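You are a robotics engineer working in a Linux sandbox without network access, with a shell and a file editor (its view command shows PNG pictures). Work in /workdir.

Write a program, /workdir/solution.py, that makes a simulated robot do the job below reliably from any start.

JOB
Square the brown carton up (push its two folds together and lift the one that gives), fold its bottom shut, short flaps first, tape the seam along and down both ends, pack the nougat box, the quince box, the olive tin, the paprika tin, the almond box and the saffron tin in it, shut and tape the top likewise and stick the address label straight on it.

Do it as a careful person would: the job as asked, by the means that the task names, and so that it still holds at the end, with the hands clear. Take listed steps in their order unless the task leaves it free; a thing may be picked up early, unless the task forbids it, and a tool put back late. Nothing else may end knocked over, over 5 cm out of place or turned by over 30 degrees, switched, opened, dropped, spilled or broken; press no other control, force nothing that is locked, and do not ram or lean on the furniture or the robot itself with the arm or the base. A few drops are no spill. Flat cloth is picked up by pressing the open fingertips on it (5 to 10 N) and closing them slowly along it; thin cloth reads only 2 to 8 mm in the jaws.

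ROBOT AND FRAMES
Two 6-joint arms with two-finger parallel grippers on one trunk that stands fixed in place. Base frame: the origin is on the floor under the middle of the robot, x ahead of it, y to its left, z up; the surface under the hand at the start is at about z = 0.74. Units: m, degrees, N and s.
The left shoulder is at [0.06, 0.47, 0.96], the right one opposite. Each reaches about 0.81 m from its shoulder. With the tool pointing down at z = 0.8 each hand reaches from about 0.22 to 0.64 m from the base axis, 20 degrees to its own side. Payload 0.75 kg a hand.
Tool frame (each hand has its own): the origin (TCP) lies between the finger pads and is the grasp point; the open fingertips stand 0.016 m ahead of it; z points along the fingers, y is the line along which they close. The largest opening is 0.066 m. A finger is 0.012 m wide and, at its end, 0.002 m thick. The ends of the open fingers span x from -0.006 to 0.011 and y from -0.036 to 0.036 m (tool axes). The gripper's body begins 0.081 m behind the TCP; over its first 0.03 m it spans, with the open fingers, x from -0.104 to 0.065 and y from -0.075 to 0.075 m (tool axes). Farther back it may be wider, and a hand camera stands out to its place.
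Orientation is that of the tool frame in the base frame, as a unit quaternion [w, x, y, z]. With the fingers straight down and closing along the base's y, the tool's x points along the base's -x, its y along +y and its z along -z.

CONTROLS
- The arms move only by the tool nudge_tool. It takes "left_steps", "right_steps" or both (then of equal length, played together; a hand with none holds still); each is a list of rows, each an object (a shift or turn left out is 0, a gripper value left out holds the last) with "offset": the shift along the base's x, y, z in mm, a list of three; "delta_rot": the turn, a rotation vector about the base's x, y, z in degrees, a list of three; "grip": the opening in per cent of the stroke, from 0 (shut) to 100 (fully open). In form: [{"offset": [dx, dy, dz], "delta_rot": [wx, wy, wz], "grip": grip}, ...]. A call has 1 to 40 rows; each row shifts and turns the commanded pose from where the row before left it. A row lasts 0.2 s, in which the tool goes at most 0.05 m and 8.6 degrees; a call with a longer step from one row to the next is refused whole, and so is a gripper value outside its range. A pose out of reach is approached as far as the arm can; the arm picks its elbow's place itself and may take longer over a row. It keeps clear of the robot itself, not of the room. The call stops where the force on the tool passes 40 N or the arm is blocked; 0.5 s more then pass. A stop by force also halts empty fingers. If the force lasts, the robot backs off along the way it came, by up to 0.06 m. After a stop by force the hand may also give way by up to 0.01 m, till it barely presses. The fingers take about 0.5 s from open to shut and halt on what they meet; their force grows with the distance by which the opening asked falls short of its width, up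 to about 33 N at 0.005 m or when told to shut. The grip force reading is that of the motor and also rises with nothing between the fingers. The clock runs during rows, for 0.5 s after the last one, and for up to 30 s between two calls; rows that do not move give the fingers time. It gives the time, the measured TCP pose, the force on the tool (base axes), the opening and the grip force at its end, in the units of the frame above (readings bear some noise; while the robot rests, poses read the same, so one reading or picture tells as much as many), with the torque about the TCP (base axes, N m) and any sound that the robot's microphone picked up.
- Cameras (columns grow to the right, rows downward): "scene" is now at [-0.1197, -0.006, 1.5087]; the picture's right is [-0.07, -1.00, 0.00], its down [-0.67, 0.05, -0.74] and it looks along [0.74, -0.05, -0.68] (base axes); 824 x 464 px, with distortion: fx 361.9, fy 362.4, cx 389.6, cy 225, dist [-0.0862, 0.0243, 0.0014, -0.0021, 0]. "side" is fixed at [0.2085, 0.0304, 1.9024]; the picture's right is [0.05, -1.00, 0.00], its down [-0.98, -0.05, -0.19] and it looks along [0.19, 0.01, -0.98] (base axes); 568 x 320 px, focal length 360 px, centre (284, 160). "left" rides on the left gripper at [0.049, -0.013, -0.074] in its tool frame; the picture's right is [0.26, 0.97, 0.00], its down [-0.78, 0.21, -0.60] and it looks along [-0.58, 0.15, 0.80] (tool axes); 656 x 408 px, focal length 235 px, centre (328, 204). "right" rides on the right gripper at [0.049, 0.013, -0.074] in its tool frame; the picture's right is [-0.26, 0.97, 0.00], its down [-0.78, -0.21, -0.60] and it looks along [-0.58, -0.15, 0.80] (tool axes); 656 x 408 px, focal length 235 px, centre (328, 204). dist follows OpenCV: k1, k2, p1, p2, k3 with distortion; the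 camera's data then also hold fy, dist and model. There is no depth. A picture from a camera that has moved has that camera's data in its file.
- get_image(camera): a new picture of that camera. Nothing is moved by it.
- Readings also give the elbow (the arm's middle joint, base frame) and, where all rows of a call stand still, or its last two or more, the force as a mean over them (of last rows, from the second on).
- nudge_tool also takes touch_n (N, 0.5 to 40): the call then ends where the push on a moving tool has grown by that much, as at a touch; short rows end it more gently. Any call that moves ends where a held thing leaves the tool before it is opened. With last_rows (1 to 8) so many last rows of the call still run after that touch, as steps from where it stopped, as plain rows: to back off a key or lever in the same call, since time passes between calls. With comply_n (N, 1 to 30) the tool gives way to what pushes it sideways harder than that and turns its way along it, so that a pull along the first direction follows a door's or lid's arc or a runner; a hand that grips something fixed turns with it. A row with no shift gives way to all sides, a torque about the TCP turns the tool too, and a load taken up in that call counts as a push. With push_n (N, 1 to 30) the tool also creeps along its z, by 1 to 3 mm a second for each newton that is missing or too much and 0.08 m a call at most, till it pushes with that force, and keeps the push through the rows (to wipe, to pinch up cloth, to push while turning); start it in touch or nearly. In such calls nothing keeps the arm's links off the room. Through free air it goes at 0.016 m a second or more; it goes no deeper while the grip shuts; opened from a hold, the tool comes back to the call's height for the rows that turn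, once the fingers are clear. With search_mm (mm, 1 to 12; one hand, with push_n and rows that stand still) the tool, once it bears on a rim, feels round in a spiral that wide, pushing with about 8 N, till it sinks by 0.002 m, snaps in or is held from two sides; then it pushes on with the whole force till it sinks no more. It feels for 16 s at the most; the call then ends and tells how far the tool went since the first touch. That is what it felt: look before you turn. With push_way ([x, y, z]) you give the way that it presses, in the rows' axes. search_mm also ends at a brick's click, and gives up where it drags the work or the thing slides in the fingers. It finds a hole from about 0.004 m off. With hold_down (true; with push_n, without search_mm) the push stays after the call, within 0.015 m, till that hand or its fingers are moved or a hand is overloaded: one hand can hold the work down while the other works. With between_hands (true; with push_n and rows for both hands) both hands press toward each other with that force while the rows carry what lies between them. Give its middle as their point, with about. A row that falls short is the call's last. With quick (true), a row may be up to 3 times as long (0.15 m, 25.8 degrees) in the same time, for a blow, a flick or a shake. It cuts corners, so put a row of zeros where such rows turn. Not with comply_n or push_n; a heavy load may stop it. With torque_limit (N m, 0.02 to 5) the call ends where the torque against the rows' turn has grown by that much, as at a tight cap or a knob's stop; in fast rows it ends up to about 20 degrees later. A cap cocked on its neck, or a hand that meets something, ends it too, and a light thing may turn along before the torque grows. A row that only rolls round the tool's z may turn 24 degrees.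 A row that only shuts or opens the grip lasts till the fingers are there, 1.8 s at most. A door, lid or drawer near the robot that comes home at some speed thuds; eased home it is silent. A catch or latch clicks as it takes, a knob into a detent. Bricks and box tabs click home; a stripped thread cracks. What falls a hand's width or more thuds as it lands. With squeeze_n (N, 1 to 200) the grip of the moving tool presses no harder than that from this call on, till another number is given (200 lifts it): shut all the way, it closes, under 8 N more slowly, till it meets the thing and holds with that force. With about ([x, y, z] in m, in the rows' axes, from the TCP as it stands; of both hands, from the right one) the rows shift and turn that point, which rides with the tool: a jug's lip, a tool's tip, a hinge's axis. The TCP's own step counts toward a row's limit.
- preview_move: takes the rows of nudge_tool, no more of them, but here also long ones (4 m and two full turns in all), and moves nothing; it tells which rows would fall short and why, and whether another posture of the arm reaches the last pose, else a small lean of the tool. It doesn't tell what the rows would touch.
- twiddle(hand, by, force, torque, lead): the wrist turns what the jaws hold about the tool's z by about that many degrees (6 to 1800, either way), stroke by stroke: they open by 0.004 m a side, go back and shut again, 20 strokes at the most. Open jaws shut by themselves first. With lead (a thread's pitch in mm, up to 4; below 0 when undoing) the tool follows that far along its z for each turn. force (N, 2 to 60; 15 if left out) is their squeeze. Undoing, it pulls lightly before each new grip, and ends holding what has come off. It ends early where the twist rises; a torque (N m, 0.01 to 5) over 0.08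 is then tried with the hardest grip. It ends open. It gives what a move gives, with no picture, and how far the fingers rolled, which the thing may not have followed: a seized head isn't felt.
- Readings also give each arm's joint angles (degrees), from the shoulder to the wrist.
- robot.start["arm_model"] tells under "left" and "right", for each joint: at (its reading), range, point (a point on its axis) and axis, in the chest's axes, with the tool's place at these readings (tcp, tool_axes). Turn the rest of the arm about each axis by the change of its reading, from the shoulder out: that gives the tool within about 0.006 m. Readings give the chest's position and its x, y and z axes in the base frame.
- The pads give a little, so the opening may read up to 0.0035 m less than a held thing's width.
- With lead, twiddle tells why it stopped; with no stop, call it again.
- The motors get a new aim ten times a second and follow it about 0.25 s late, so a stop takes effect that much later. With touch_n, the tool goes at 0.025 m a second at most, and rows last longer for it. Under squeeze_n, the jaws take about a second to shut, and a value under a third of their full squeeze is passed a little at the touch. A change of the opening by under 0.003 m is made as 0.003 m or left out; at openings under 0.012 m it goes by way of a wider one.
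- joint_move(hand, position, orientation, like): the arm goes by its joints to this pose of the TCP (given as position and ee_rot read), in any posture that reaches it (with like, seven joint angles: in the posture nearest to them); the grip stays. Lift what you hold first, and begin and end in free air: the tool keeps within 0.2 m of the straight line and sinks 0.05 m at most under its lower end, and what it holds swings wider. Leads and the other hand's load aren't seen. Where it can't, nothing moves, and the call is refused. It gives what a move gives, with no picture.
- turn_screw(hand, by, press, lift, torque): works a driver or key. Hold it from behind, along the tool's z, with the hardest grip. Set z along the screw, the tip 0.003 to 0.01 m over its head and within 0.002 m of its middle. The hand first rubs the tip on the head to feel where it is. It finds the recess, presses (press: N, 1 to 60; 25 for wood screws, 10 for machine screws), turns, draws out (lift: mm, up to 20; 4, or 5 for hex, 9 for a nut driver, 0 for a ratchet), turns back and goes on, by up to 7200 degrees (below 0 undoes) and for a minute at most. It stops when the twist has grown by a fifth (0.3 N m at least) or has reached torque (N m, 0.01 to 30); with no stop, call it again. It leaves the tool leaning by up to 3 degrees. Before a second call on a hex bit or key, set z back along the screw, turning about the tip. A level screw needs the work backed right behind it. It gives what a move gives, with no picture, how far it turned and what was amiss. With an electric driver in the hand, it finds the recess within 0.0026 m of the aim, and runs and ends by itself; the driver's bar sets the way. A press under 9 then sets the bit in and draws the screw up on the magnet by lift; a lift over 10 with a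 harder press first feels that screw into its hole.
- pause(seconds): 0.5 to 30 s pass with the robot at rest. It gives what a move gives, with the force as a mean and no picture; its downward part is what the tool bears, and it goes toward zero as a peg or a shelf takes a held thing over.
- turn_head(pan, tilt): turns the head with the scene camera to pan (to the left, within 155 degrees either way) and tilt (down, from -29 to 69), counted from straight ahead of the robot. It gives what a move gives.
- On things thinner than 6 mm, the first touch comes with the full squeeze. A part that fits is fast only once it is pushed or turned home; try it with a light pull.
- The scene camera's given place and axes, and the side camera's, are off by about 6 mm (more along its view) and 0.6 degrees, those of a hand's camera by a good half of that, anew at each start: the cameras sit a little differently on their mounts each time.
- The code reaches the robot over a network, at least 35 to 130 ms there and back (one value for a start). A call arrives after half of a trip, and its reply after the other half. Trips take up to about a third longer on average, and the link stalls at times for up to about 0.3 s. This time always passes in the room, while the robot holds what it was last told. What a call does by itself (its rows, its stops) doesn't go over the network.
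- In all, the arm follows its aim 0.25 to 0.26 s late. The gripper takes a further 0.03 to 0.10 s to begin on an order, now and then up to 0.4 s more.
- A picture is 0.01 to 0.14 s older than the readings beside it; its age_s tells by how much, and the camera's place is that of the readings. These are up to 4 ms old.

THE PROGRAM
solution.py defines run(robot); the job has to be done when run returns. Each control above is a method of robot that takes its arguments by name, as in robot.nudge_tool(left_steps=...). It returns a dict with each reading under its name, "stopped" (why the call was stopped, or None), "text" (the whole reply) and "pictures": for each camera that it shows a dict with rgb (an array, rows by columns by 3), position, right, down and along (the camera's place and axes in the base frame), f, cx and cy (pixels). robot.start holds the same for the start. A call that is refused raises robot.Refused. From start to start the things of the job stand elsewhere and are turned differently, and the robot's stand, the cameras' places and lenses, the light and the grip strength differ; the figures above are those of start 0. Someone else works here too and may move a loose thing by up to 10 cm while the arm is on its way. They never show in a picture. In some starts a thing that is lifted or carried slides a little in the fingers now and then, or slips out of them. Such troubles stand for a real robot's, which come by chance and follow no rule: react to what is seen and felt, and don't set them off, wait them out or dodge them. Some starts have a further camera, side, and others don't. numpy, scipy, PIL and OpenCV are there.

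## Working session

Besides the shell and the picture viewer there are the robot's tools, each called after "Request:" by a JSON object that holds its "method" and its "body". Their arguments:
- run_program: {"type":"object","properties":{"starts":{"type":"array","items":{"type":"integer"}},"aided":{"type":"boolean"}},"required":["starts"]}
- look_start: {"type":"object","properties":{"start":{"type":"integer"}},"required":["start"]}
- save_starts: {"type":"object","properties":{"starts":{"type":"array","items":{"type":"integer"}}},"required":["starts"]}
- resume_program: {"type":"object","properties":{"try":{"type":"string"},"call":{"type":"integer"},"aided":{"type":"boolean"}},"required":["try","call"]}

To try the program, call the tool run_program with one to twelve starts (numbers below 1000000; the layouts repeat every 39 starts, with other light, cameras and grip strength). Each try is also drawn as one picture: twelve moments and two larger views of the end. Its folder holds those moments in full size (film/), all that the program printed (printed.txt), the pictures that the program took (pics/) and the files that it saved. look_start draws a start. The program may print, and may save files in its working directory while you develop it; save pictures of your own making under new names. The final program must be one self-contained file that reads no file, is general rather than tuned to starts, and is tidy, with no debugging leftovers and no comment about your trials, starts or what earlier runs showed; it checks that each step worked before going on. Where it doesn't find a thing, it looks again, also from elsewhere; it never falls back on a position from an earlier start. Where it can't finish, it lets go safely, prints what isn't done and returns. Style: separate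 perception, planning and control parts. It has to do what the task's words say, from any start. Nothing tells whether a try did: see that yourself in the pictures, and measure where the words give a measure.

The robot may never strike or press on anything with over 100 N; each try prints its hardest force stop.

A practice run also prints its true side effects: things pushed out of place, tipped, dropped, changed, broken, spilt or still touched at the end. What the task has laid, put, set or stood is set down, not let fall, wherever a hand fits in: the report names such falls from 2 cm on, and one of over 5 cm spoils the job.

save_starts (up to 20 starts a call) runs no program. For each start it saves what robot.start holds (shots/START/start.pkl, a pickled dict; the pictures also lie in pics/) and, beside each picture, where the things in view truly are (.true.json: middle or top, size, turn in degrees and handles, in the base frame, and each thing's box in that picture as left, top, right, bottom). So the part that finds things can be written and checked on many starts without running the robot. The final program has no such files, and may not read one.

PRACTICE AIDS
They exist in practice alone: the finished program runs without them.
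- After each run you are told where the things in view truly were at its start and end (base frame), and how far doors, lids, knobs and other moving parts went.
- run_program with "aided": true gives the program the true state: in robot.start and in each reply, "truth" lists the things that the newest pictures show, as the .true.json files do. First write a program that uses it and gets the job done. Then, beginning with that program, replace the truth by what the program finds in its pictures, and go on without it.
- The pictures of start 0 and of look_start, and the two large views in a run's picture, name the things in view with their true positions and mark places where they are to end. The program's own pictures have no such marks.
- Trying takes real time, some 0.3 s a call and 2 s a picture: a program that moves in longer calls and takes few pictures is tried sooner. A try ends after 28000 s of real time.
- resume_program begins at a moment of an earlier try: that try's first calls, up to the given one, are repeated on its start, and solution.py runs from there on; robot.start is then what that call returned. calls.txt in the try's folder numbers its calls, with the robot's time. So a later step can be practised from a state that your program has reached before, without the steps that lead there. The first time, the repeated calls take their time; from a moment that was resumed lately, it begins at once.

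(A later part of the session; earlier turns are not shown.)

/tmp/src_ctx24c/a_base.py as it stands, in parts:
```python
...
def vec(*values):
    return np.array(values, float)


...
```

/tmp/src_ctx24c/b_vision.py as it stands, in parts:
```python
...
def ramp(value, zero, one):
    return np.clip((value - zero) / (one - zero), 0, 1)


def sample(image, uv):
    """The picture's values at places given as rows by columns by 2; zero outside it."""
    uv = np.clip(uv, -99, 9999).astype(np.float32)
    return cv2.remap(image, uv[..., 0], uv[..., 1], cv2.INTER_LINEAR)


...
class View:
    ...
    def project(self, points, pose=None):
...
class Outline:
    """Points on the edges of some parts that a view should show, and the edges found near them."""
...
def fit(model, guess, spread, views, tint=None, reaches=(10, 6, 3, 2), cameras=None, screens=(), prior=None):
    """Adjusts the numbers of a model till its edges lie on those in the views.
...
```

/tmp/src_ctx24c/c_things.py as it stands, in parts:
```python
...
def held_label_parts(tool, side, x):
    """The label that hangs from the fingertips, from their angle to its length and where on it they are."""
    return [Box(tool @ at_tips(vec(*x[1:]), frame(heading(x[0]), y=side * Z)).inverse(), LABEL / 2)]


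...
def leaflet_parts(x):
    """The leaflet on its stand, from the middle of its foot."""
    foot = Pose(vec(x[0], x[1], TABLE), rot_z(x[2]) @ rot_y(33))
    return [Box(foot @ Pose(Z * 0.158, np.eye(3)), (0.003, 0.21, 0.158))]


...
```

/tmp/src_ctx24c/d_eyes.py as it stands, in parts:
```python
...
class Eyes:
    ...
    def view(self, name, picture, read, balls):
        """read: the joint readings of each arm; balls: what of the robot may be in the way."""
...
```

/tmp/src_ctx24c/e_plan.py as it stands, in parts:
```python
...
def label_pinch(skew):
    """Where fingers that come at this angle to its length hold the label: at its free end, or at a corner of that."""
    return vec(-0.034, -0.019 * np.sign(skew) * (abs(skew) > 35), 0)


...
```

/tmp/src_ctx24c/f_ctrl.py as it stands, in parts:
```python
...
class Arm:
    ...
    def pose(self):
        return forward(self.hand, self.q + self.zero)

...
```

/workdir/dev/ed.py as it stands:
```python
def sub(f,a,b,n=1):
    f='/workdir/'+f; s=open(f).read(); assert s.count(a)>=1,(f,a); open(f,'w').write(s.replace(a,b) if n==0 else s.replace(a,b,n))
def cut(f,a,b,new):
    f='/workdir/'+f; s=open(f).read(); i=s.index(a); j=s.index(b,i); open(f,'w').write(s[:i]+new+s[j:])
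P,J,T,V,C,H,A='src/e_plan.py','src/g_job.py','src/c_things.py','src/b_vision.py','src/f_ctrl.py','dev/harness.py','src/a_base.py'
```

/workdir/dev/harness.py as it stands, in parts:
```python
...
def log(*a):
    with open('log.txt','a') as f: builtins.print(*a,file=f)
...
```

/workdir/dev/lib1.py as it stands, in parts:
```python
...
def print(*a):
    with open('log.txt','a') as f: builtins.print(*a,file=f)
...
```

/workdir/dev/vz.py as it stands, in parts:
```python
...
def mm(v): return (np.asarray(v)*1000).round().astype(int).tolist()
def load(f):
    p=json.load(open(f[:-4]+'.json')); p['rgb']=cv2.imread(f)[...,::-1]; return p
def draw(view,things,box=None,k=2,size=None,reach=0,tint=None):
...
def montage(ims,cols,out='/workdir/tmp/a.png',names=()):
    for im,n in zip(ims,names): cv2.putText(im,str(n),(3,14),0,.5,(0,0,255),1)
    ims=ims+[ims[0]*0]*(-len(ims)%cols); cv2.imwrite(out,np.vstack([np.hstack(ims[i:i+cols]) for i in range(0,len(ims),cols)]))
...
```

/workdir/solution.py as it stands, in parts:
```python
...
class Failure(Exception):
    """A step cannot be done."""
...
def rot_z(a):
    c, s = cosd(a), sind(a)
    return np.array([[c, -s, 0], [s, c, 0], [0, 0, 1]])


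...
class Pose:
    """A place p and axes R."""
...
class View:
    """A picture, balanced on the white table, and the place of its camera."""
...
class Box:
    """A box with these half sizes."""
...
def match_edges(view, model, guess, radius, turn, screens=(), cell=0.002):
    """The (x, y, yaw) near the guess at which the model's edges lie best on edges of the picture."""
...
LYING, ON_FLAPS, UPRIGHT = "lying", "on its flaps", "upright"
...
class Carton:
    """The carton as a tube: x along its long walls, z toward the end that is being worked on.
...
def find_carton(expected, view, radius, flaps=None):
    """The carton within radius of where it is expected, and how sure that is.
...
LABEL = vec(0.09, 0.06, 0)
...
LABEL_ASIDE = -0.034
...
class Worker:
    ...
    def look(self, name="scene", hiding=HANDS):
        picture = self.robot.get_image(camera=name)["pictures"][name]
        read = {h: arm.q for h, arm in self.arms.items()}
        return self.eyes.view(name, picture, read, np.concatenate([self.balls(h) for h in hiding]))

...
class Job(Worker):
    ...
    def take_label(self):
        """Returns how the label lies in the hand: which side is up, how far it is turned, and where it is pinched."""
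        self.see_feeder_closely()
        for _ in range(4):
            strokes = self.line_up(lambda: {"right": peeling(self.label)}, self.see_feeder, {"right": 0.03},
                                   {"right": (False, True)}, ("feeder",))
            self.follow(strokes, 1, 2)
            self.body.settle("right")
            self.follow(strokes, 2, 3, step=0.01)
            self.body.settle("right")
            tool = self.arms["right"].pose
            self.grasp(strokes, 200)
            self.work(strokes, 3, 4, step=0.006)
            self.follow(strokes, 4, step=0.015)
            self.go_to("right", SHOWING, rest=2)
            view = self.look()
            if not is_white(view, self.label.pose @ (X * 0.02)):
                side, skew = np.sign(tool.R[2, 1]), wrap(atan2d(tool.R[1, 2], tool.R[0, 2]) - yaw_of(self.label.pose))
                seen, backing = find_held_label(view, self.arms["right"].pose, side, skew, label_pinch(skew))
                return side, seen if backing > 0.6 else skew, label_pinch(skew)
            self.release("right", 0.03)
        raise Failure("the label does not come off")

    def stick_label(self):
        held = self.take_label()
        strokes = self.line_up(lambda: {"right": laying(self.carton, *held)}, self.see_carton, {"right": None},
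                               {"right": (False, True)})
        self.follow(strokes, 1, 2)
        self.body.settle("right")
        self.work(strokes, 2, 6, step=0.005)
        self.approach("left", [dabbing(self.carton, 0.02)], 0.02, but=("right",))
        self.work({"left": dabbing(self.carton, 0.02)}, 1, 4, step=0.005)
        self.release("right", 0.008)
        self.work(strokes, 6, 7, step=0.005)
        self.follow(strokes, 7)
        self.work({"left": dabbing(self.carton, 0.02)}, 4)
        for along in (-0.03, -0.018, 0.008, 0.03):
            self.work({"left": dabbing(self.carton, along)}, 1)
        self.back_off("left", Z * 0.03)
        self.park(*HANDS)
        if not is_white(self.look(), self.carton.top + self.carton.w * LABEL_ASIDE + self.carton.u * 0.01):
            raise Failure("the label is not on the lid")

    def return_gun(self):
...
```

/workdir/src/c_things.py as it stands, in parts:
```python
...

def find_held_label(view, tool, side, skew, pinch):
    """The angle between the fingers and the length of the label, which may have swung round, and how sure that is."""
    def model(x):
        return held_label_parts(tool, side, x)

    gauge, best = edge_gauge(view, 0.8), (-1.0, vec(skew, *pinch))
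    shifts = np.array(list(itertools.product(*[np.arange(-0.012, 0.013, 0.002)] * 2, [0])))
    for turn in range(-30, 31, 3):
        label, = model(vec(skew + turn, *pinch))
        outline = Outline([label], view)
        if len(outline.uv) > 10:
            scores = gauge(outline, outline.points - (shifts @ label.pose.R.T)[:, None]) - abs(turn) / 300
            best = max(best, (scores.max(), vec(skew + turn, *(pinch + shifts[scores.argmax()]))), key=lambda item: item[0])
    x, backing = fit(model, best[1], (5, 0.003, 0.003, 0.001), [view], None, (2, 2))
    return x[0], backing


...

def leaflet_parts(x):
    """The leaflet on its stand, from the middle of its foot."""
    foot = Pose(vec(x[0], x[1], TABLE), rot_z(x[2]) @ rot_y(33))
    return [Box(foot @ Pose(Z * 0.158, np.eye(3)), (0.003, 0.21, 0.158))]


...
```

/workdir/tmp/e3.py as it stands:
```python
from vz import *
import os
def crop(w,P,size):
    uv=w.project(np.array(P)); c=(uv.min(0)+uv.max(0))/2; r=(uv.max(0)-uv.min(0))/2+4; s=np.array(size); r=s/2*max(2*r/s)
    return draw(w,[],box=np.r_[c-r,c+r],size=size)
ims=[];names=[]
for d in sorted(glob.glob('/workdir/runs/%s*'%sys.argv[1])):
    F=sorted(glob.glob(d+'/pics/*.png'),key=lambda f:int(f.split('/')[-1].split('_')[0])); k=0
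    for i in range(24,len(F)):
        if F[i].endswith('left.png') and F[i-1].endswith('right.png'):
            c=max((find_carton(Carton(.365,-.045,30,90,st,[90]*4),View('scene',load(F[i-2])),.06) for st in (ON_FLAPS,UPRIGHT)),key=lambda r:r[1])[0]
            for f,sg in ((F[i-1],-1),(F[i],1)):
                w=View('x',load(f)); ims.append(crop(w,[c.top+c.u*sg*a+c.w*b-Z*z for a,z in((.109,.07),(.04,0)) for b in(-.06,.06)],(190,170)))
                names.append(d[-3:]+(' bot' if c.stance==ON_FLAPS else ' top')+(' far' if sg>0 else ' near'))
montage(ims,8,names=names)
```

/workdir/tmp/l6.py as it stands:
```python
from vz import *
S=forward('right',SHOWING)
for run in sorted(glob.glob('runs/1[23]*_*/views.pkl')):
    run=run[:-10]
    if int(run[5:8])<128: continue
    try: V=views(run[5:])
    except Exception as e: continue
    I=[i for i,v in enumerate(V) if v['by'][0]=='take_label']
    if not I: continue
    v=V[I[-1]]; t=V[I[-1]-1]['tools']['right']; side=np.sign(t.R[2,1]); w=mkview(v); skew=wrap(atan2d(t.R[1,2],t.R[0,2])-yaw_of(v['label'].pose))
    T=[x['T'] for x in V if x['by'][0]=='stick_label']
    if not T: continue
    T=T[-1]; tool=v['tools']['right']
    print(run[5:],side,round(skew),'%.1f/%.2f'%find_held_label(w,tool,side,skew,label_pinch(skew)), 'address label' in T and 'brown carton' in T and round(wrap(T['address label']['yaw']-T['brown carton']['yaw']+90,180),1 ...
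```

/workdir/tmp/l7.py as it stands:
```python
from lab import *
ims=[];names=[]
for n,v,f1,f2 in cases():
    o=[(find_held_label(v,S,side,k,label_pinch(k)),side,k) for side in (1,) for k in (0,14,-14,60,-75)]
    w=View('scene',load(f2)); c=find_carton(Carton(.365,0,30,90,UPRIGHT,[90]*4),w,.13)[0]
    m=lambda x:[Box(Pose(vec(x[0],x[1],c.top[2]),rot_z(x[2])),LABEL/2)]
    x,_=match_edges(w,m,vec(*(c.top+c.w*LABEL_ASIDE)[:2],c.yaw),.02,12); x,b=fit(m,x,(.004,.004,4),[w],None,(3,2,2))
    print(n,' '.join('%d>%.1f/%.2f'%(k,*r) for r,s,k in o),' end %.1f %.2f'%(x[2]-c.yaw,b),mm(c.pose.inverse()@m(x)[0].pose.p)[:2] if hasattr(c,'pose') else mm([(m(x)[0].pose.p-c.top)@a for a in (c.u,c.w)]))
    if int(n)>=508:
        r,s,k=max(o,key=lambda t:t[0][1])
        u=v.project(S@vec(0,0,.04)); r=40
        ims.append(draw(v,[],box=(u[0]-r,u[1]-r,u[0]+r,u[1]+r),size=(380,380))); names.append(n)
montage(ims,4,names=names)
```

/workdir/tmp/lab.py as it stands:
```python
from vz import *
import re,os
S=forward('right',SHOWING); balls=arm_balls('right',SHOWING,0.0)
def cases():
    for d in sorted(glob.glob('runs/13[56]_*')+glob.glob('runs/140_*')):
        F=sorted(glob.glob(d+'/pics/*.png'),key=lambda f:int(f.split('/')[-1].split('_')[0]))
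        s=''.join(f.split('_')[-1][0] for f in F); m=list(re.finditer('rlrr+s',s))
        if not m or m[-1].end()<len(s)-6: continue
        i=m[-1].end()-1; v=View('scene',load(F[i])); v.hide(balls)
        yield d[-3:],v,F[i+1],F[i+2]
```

View /workdir/tmp/a.png

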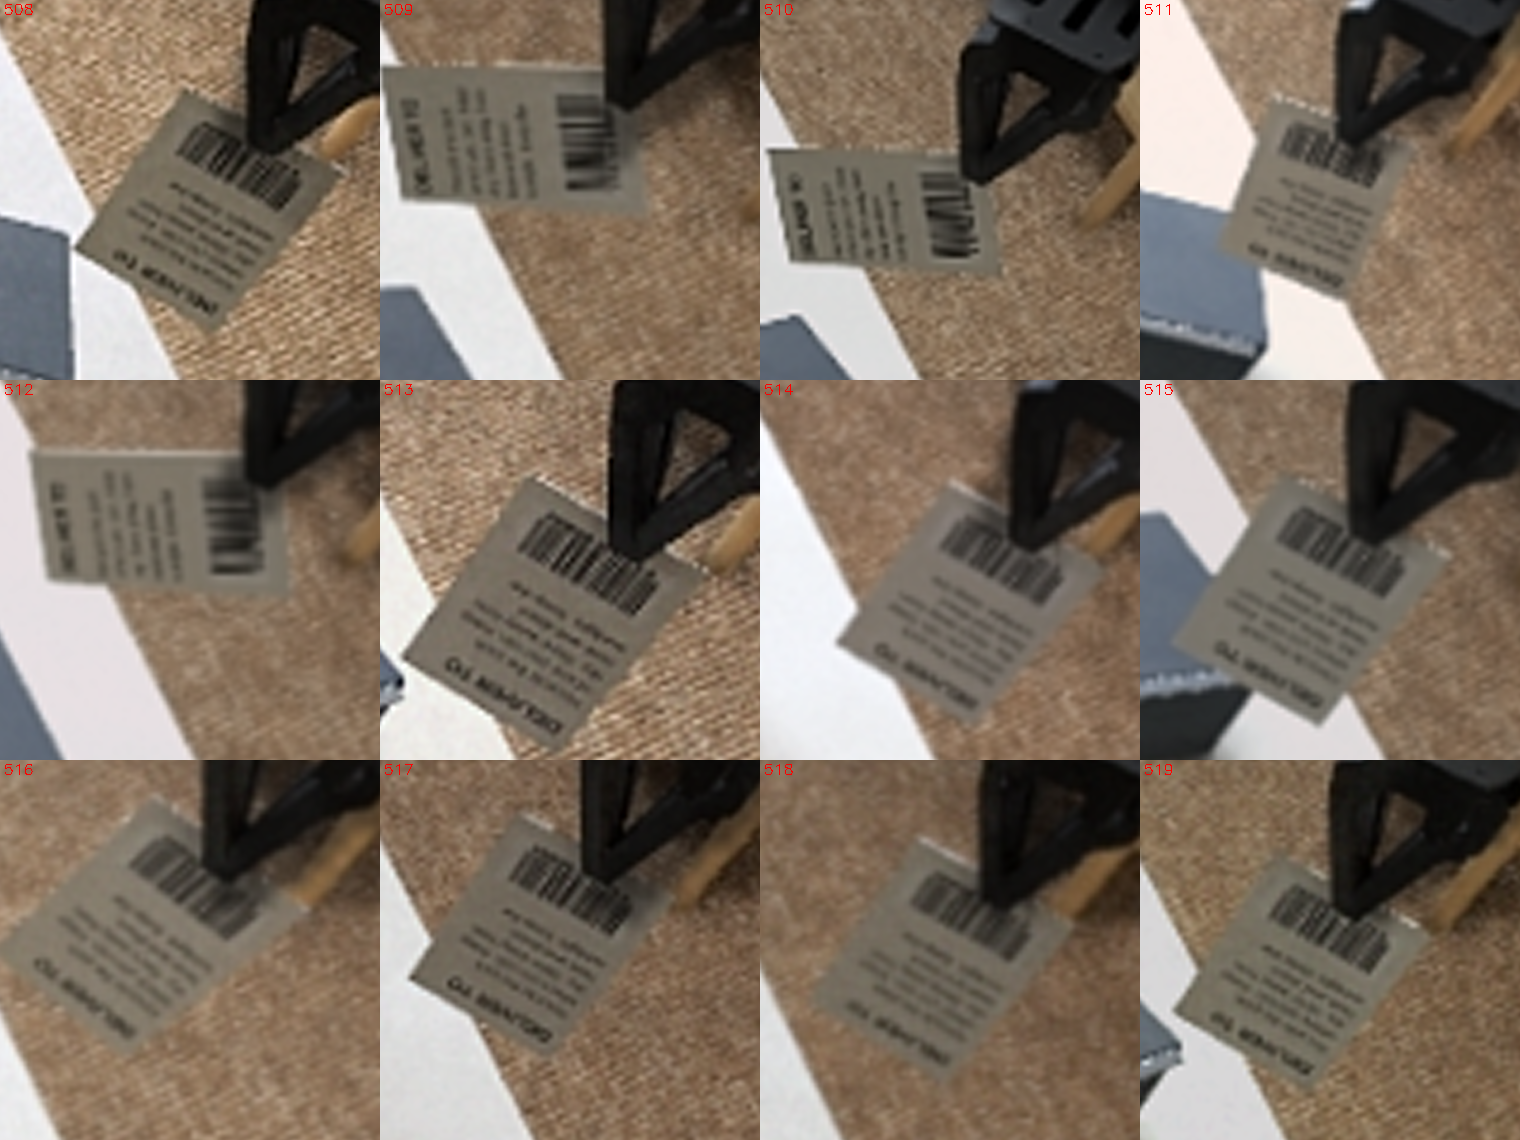

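```bash
cd /workdir && export PYTHONPATH=dev:tmp:$PYTHONPATH OMP_NUM_THREADS=1 && cat > tmp/l8.py <<'E'
from lab import *
A,B=[float(a) for a in sys.argv[1:3]] if len(sys.argv)>2 else (.16,.05)
def like_patch(view, points):
    soft = np.log(cv2.GaussianBlur(view.rgb, (0, 0), 0.7) + 0.02)
    change = soft - np.percentile(sample(soft, view.project(points)), 65, axis=(0, 1))
    return np.float32(ramp(change.std(2), A, B) * ramp(change.mean(2), 0.5, 0.15))
def find2(view, tool, side, skew, pinch):
    def model(x):
        return held_label_parts(tool, side, x)
    grid=np.stack(np.meshgrid(*[np.linspace(-0.012, 0.012, 7)] * 2, [0]), -1)[:, :, 0]
    paper = like_patch(view, model(vec(skew, *pinch))[0].pose @ grid)
    best = (-1.0, vec(skew, *pinch))
    shifts = np.array(list(itertools.product(*[np.arange(-0.012, 0.013, 0.002)] * 2, [0])))
    for turn in range(-30, 31, 3):
        label, = model(vec(skew + turn, *pinch))
        outline = Outline([label], view)
        if len(outline.uv) > 10:
            uv = view.project(outline.points - (shifts @ label.pose.R.T)[:, None])
            scores = (sample(paper, uv - 1.5 * outline.normal) - sample(paper, uv + 1.5 * outline.normal)).mean(1)
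            best = max(best, (scores.max(), vec(skew + turn, *(pinch + shifts[scores.argmax()]))), key=lambda item: item[0])
    x, backing = fit(model, best[1], (5, 0.003, 0.003, 0.001), [view], lambda _: paper, (2, 2))
    return x, backing, best[0], paper
ims=[];names=[]
for n,v,f1,f2 in cases():
    k0=60 if n in('509','510','512') else 0
    o=[find2(v,S,1,k0+k,label_pinch(k0)) for k in (0,14,-14)]
    print(n,' '.join('%.1f/%.2f/%.2f'%(r[0][0],*r[1:3]) for r in o),mm(o[0][0][1:]))
    if int(n)>=500 or n in('488','497','485'):
        u=v.project(S@vec(0,0,.04))-(5,0); r=40; box=(u[0]-r,u[1]-r,u[0]+r,u[1]+r); P=[held_label_parts(S,1,o[0][0])]
        v.rgb=np.dstack([o[0][3]]*3); ims.append(draw(v,P,box=box,size=(250,250))); names.append(n)
montage(ims,6,names=names)
E
python3 tmp/l8.py .09 .025
```

```text
480 0.9/0.94/0.85 1.2/0.94/0.85 1.0/0.94/0.89 [-28, 6, 0]
481 0.7/1.00/0.86 1.4/1.00/0.86 0.7/1.00/0.87 [-44, -2, 0]
482 -0.3/0.96/0.56 -0.5/0.96/0.56 -0.6/0.96/0.56 [-27, 5, 0]
484 1.5/0.89/0.54 1.4/0.93/0.54 1.2/0.89/0.45 [-48, 13, 0]
485 0.3/0.96/0.84 0.0/1.00/0.86 1.0/0.96/0.87 [-36, 5, 0]
486 0.3/1.00/0.87 0.4/1.00/0.86 0.5/1.00/0.82 [-30, 2, 0]
487 -0.0/0.96/0.72 -0.2/0.96/0.70 -0.9/0.96/0.73 [-40, -8, 0]
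488 -0.2/0.96/0.86 -0.4/0.96/0.83 -0.6/0.96/0.76 [-37, 2, 0]
489 0.1/0.97/0.82 0.0/0.97/0.86 -0.2/0.97/0.83 [-30, 3, 0]
490 1.5/1.00/0.66 1.4/1.00/0.66 1.3/1.00/0.64 [-19, 5, 0]
491 -0.1/0.94/0.72 -0.5/0.94/0.67 0.0/0.97/0.76 [-41, -9, 0]
492 -0.1/0.97/0.80 -0.0/0.93/0.78 -0.7/0.97/0.78 [-46, -2, 0]
494 -0.3/1.00/0.78 -0.9/1.00/0.76 -0.2/1.00/0.75 [-36, -3, 0]
495 0.3/1.00/0.79 0.1/1.00/0.78 -0.2/1.00/0.77 [-30, -9, 0]
496 0.0/0.97/0.76 -0.1/0.93/0.75 -0.4/0.93/0.74 [-37, -3, 0]
497 -0.0/1.00/0.78 0.4/1.00/0.75 0.2/1.00/0.76 [-21, -2, 0]
498 -0.6/1.00/0.85 -0.8/1.00/0.90 -0.9/1.00/0.88 [-35, -11, 0]
499 -1.5/1.00/0.81 -1.3/1.00/0.81 -1.4/1.00/0.89 [-38, -12, 0]
500 0.2/0.96/0.76 0.0/0.96/0.77 -0.1/0.96/0.76 [-24, -2, 0]
501 0.9/0.94/0.84 0.8/0.94/0.84 1.0/0.94/0.78 [-41, -13, 0]
502 -0.4/0.96/0.75 -0.5/1.00/0.76 0.6/0.96/0.74 [-48, 0, 0]
508 -0.3/0.97/0.76 -0.3/0.97/0.65 0.0/0.97/0.77 [-30, -8, 0]
509 64.2/0.48/0.52 63.0/0.59/0.51 65.1/0.48/0.27 [-30, -6, 0]
510 54.2/0.96/0.76 55.8/1.00/0.67 55.1/1.00/0.85 [-43, -30, 0]
511 -10.8/0.91/0.79 -10.5/0.91/0.76 -10.8/0.91/0.78 [-31, 11, 0]
512 64.0/0.62/0.41 63.6/0.62/0.43 61.1/0.52/0.22 [-22, -6, 0]
513 0.3/0.97/0.72 0.1/0.97/0.68 1.0/0.97/0.72 [-46, -3, 0]
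514 0.2/0.97/0.87 -0.2/0.93/0.80 0.3/0.93/0.87 [-36, -12, 0]
515 -1.0/1.00/0.81 -1.1/1.00/0.88 -1.2/1.00/0.85 [-42, 2, 0]
516 11.2/0.94/0.70 11.2/0.94/0.70 -32.1/0.19/0.11 [-30, 11, 0]
517 0.2/1.00/0.87 -0.1/1.00/0.83 0.4/1.00/0.74 [-27, 12, 0]
518 0.4/1.00/0.84 0.3/1.00/0.79 0.5/1.00/0.82 [-33, 2, 0]
519 -0.7/1.00/0.86 -0.8/0.97/0.90 -0.9/0.97/0.88 [-41, 6, 0]
```

View /workdir/tmp/a.png

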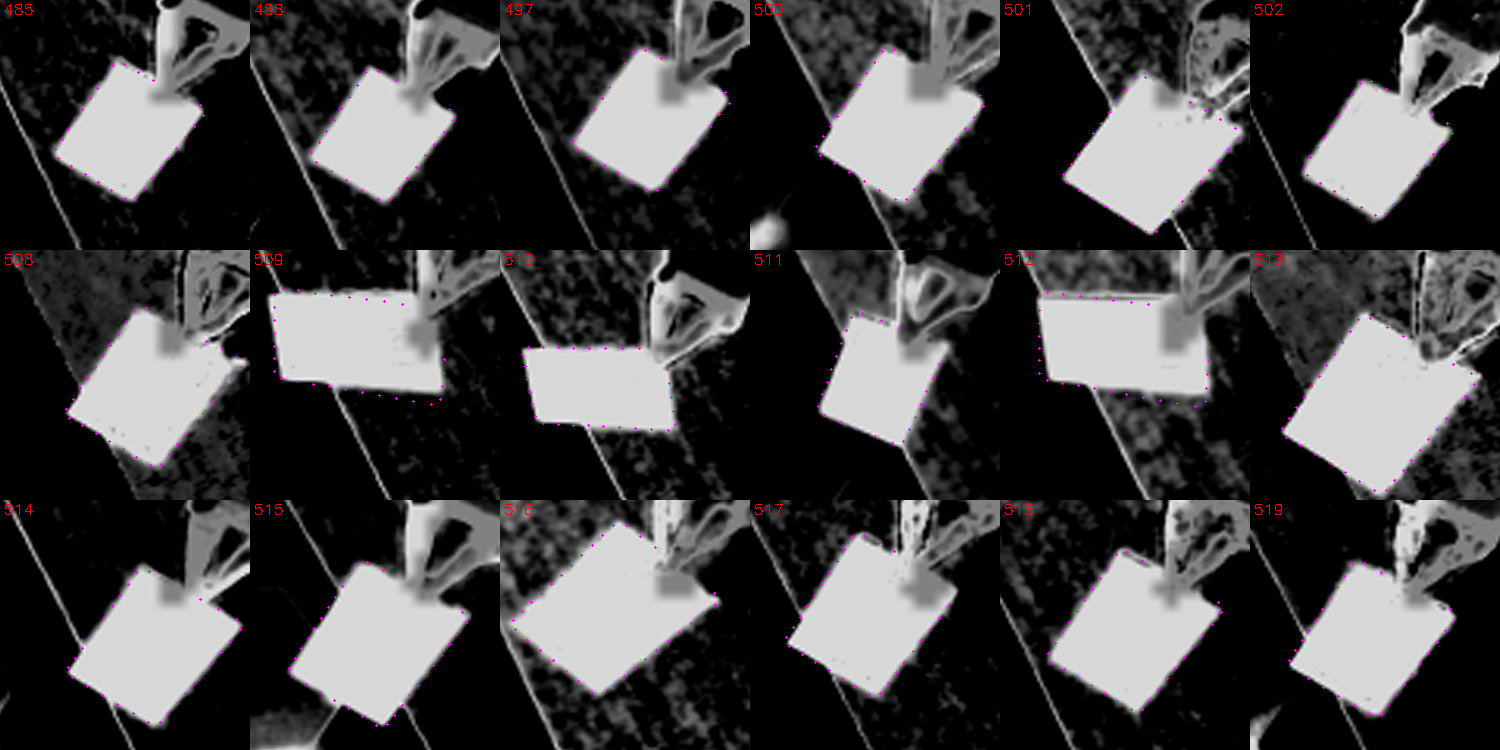

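```bash
cd /workdir && export PYTHONPATH=dev:tmp:$PYTHONPATH OMP_NUM_THREADS=1 && sed -n 950,990p src/g_job.py && python3 - <<'E'
from ed import *
cut(T,'def find_held_label(','def leaflet_parts(','''PATCH = np.stack(np.meshgrid(*[np.linspace(-0.012, 0.012, 7)] * 2, [0]), -1)[:, :, 0]


def like_patch(view, points):
    """How well each pixel has the colour that shows at these points; dark print on it counts as alike."""
    soft = np.log(cv2.GaussianBlur(view.rgb, (0, 0), 0.7) + 0.02)
    change = soft - np.percentile(sample(soft, view.project(points)), 65, axis=(0, 1))
    return np.float32(ramp(change.std(2), 0.09, 0.025) * ramp(change.mean(2), 0.5, 0.15))


def find_held_label(view, tool, side, skew, pinch):
    """The angle between the fingers and the length of the label, which may have swung round, and how sure that is."""
    def model(x):
        return held_label_parts(tool, side, x)

    best = (-1.0, vec(skew, *pinch))
    paper = like_patch(view, model(best[1])[0].pose @ PATCH)
    shifts = np.array(list(itertools.product(*[np.arange(-0.016, 0.017, 0.002)] * 2, [0])))
    for turn in range(-45, 46, 3):
        label, = model(vec(skew + turn, *pinch))
        outline = Outline([label], view)
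        if len(outline.uv) > 10:
            uv = view.project(outline.points - (shifts @ label.pose.R.T)[:, None])
            scores = (sample(paper, uv - 1.5 * outline.normal) - sample(paper, uv + 1.5 * outline.normal)).mean(1)
            best = max(best, (scores.max(), vec(skew + turn, *(pinch + shifts[scores.argmax()]))), key=lambda item: item[0])
    x, backing = fit(model, best[1], (5, 0.003, 0.003, 0.001), [view], lambda _: paper, (2, 2))
    return x[0], backing


def is_white(view, middle):
    """Whether the label shows round this point."""
    uv = view.project(middle + PATCH)
    return np.mean((sample(view.value, uv) > 0.72) & (sample(view.saturation, uv) < 0.16)) > 0.5


''')
E
python3 tmp/l6.py; python3 tmp/l7.py | cut -c1-100
```

```text
        self.see_gun_closely()
        self.park("right")


def run(robot):
    job = Job(robot)
    steps = job.steps()
    try:
        while steps:
            job.carry_out(steps[0][1])
            del steps[0]
    except Exception as failure:
        job.let_go()
        print(f"Stopped because {failure}. Not done: {', '.join(name for name, _ in steps)}.")
129_start463 1.0 15 10.8/1.00 -1.0 [0, 1, 1] [0. 0. 0.] {'yaw': 43.0, 'tilt': 90}
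129_start465 1.0 14 12.4/0.96 2.0 [0, -1, 1] [-0.  0.  0.] {'yaw': 44.0, 'tilt': 90}
129_start466 -1.0 -14 -9.2/1.00 -1.0 [1, 1, 0] [-0.  0.  0.] {'yaw': -136.0, 'tilt': 89}
129_start467 1.0 14 11.7/1.00 2.0 [1, -1, 2] [-0. -0.  0.] {'yaw': 45.0, 'tilt': 90}
129_start470 1.0 61 56.6/1.00 -1.0 [1, 1, 1] [-0.  0. -0.] {'yaw': 44.0, 'tilt': 91}
129_start472 1.0 -14 -10.9/1.00 -2.0 [-1, 1, -1] [-0. -0. -0.] {'yaw': 44.0, 'tilt': 90}
129_start477 1.0 15 12.8/0.97 2.0 [1, 0, 2] [-0. -0.  0.] {'yaw': 45.0, 'tilt': 90}
134_start464 -1.0 0 0.4/0.97 0.0 [-1, 1, 1] [-0.  0. -0.] {'yaw': -136.0, 'tilt': 91}
139_start504 1.0 0 1.6/1.00 -1.0 [1, -1, -1] [-0.  0. -0.] {'yaw': 44.0, 'tilt': 90}
139_start505 1.0 -1 0.9/0.97 0.0 [-1, -1, 0] [ 0. -0. -0.] {'yaw': 43.0, 'tilt': 89}
139_start506 1.0 0 -0.1/1.00 0.0 [0, -1, 1] [-0. -0.  0.] {'yaw': 45.0, 'tilt': 90}
139_start507 1.0 0 -0.5/1.00 -1.0 [0, -1, -1] [-0. -0.  0.] {'yaw': 44.0, 'tilt': 90}
480 0>0.9/0.94 14>1.2/0.94 -14>1.0/0.94 60>13.4/0.34 -75>-50.5/0.21  end -0.0 1.00 [0, -39]
481 0>0.7/1.00 14>1.4/1.00 -14>0.7/1.00 60>13.9/0.38 -75>-30.2/0.38  end 0.3 1.00 [2, -36]
482 0>-0.3/0.96 14>-0.5/0.96 -14>-0.6/0.96 60>41.8/0.38 -75>-119.8/0.11  end -0.2 1.00 [3, -34]
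484 0>1.8/0.93 14>1.6/0.93 -14>0.9/0.89 60>13.9/0.34 -75>-108.1/0.22  end -0.2 1.00 [1, -34]
485 0>0.3/0.96 14>0.0/1.00 -14>1.0/0.96 60>14.9/0.48 -75>-77.6/0.12  end -0.4 1.00 [2, -35]
486 0>0.3/1.00 14>0.4/1.00 -14>0.5/1.00 60>13.6/0.46 -75>-51.2/0.29  end -0.5 1.00 [2, -36]
487 0>-0.0/0.96 14>-0.2/0.96 -14>-0.9/0.96 60>42.2/0.29 -75>-33.3/0.32  end 0.2 1.00 [3, -33]
488 0>-0.2/0.96 14>-0.4/0.96 -14>-0.6/0.96 60>13.7/0.48 -75>-51.4/0.12  end 0.2 1.00 [3, -33]
489 0>0.1/0.97 14>0.0/0.97 -14>-0.2/0.97 60>14.2/0.31 -75>-55.6/0.18  end 0.3 1.00 [0, -34]
490 0>0.8/1.00 14>0.6/1.00 -14>0.9/1.00 60>92.5/0.52 -75>-92.3/0.29  end -0.4 1.00 [1, -36]
491 0>-0.1/0.94 14>-0.5/0.94 -14>0.0/0.97 60>40.0/0.24 -75>-87.6/0.32  end -0.1 1.00 [2, -35]
492 0>-0.1/0.97 14>-0.0/0.93 -14>-0.7/0.97 60>14.8/0.33 -75>-29.5/0.30  end -0.1 1.00 [2, -33]
494 0>-0.3/1.00 14>-0.9/1.00 -14>-0.2/1.00 60>15.5/0.31 -75>-30.0/0.25  end 0.0 1.00 [5, -35]
495 0>0.3/1.00 14>0.1/1.00 -14>-0.2/1.00 60>102.6/0.10 -75>-53.0/0.39  end 0.1 1.00 [1, -32]
496 0>0.0/0.97 14>-0.1/0.93 -14>-0.4/0.93 60>13.3/0.34 -75>-52.5/0.32  end 0.4 1.00 [-2, -35]
497 0>-0.1/1.00 14>-0.8/1.00 -14>0.2/1.00 60>82.3/0.45 -75>-119.5/0.29  end -0.3 1.00 [2, -33]
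498 0>-0.6/1.00 14>-0.8/1.00 -14>-0.9/1.00 60>105.9/0.14 -75>-41.8/0.33  end 0.5 1.00 [3, -34]
499 0>-0.8/1.00 14>-1.3/1.00 -14>-1.4/1.00 60>16.6/0.34 -75>-50.7/0.38  end -0.5 1.00 [4, -33]
500 0>0.2/0.96 14>0.0/0.96 -14>-0.1/0.96 60>12.6/0.34 -75>-50.7/0.41  end -0.6 1.00 [3, -36]
501 0>0.9/0.94 14>1.5/0.94 -14>1.4/0.91 60>38.1/0.23 -75>-92.1/0.31  end 0.0 1.00 [2, -38]
502 0>-0.6/1.00 14>-0.8/1.00 -14>0.3/1.00 60>13.6/0.43 -75>-33.9/0.36  end 3.0 1.00 [-2, -32]
508 0>-0.3/0.97 14>-0.3/0.97 -14>0.0/0.97 60>104.7/0.07 -75>-90.3/0.39  end 0.3 1.00 [1, -33]
509 0>-41.8/0.27 14>57.3/1.00 -14>-44.8/0.29 60>58.4/0.89 -75>-50.9/0.28  end -0.8 1.00 [2, -35]
510 0>43.0/0.57 14>43.9/0.57 -14>30.9/0.29 60>56.4/0.96 -75>-121.0/0.18  end 0.4 1.00 [0, -35]
511 0>-10.8/0.91 14>-10.5/0.91 -14>-10.8/0.91 60>15.4/0.25 -75>-62.6/0.17  end -3.8 1.00 [-1, -35]
512 0>-46.0/0.31 14>58.0/0.89 -14>-47.9/0.34 60>58.8/0.97 -75>-50.6/0.32  end 0.3 1.00 [-5, -33]
513 0>0.3/0.97 14>0.1/0.97 -14>1.0/0.97 60>14.9/0.32 -75>-50.8/0.19  end -0.3 0.94 [3, -40]
514 0>0.2/0.97 14>-0.2/0.93 -14>0.3/0.93 60>102.2/0.06 -75>-90.1/0.32  end -0.2 1.00 [2, -34]
515 0>-1.0/1.00 14>-1.1/1.00 -14>-1.2/1.00 60>14.7/0.33 -75>-38.9/0.35  end 1.1 1.00 [4, -35]
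516 0>11.2/0.94 14>11.2/0.94 -14>33.5/0.29 60>26.0/0.25 -75>-113.9/0.17  end -7.0 0.89 [-2, -39]
517 0>0.2/1.00 14>-0.1/1.00 -14>0.4/1.00 60>14.7/0.27 -75>-49.9/0.21  end 0.2 1.00 [2, -36]
518 0>0.4/1.00 14>0.3/1.00 -14>0.5/1.00 60>12.7/0.40 -75>-53.1/0.28  end -0.1 1.00 [0, -34]
519 0>-0.7/1.00 14>-0.8/0.97 -14>-0.9/0.97 60>11.8/0.32 -75>-47.8/0.23  end 0.2 1.00 [4, -31]
```

```bash
cd /workdir && export PYTHONPATH=dev:tmp:$PYTHONPATH OMP_NUM_THREADS=1 && python3 - <<'E'
from ed import *
sub(T,'''def leaflet_parts(''','''def label_askew(view, middle, yaw):
    """By how many degrees the label that lies level near this point is turned from this yaw."""
    def model(x):
        return [Box(Pose(vec(x[0], x[1], middle[2]), rot_z(x[2])), LABEL / 2)]

    place, _ = match_edges(view, model, vec(*middle[:2], yaw), 0.02, 32)
    place, _ = fit(model, place, (0.004, 0.004, 4), [view], None, (3, 2, 2))
    return abs(place[2] - yaw)


def leaflet_parts(''')
sub(J,'seen if backing > 0.6 else skew','seen if backing > 0.7 else skew')
sub(J,'''        if not is_white(self.look(), self.carton.top + self.carton.w * LABEL_ASIDE + self.carton.u * 0.01):
            raise Failure("the label is not on the lid")
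''','''        self.check_label()

    def check_label(self):
        view, middle = self.look(), self.carton.top + self.carton.w * LABEL_ASIDE
        if not is_white(view, middle + self.carton.u * 0.01):
            raise Failure("the label is not on the lid")
        askew = label_askew(view, middle, self.carton.yaw)
        if askew > 5:
            print(f"Not done: sticking the label on straight; it is {askew:.0f} degrees askew.")
''')
E
cat > tmp/l9.py <<'E'
from lab import *
o=[]
for n,v,f1,f2 in cases():
    w=View('scene',load(f2)); c=find_carton(Carton(.365,0,30,90,UPRIGHT,[90]*4),w,.13)[0]
    o.append('%s:%.1f'%(n,label_askew(w,c.top+c.w*LABEL_ASIDE,c.yaw)))
print(*o)
E
python3 tmp/l9.py; cat src/*.py > solution.py; python3 tmp/unused.py; md5sum solution.py; wc -l solution.py; cp -r src /tmp/src_ctx25a; python3 tmp/e3.py 140
```

```text
480:0.0 481:0.3 482:0.2 484:0.2 485:0.4 486:0.5 487:0.2 488:0.2 489:0.3 490:0.4 491:0.1 492:0.1 494:0.0 495:0.1 496:0.4 497:0.3 498:0.5 499:0.5 500:0.6 501:0.0 502:3.0 508:0.3 509:0.8 510:0.4 511:3.8 512:0.3 513:0.3 514:0.2 515:1.1 516:7.0 517:0.2 518:0.1 519:0.2
unused ['run']
undefined set()
edges {'step'}
blocks {'eye', 'beyond'}
axes {'angle'}
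axes {'angle'}
3173 143
eecfa443038a0a6dcb752f3dc28334a0  solution.py
3173 solution.py
```

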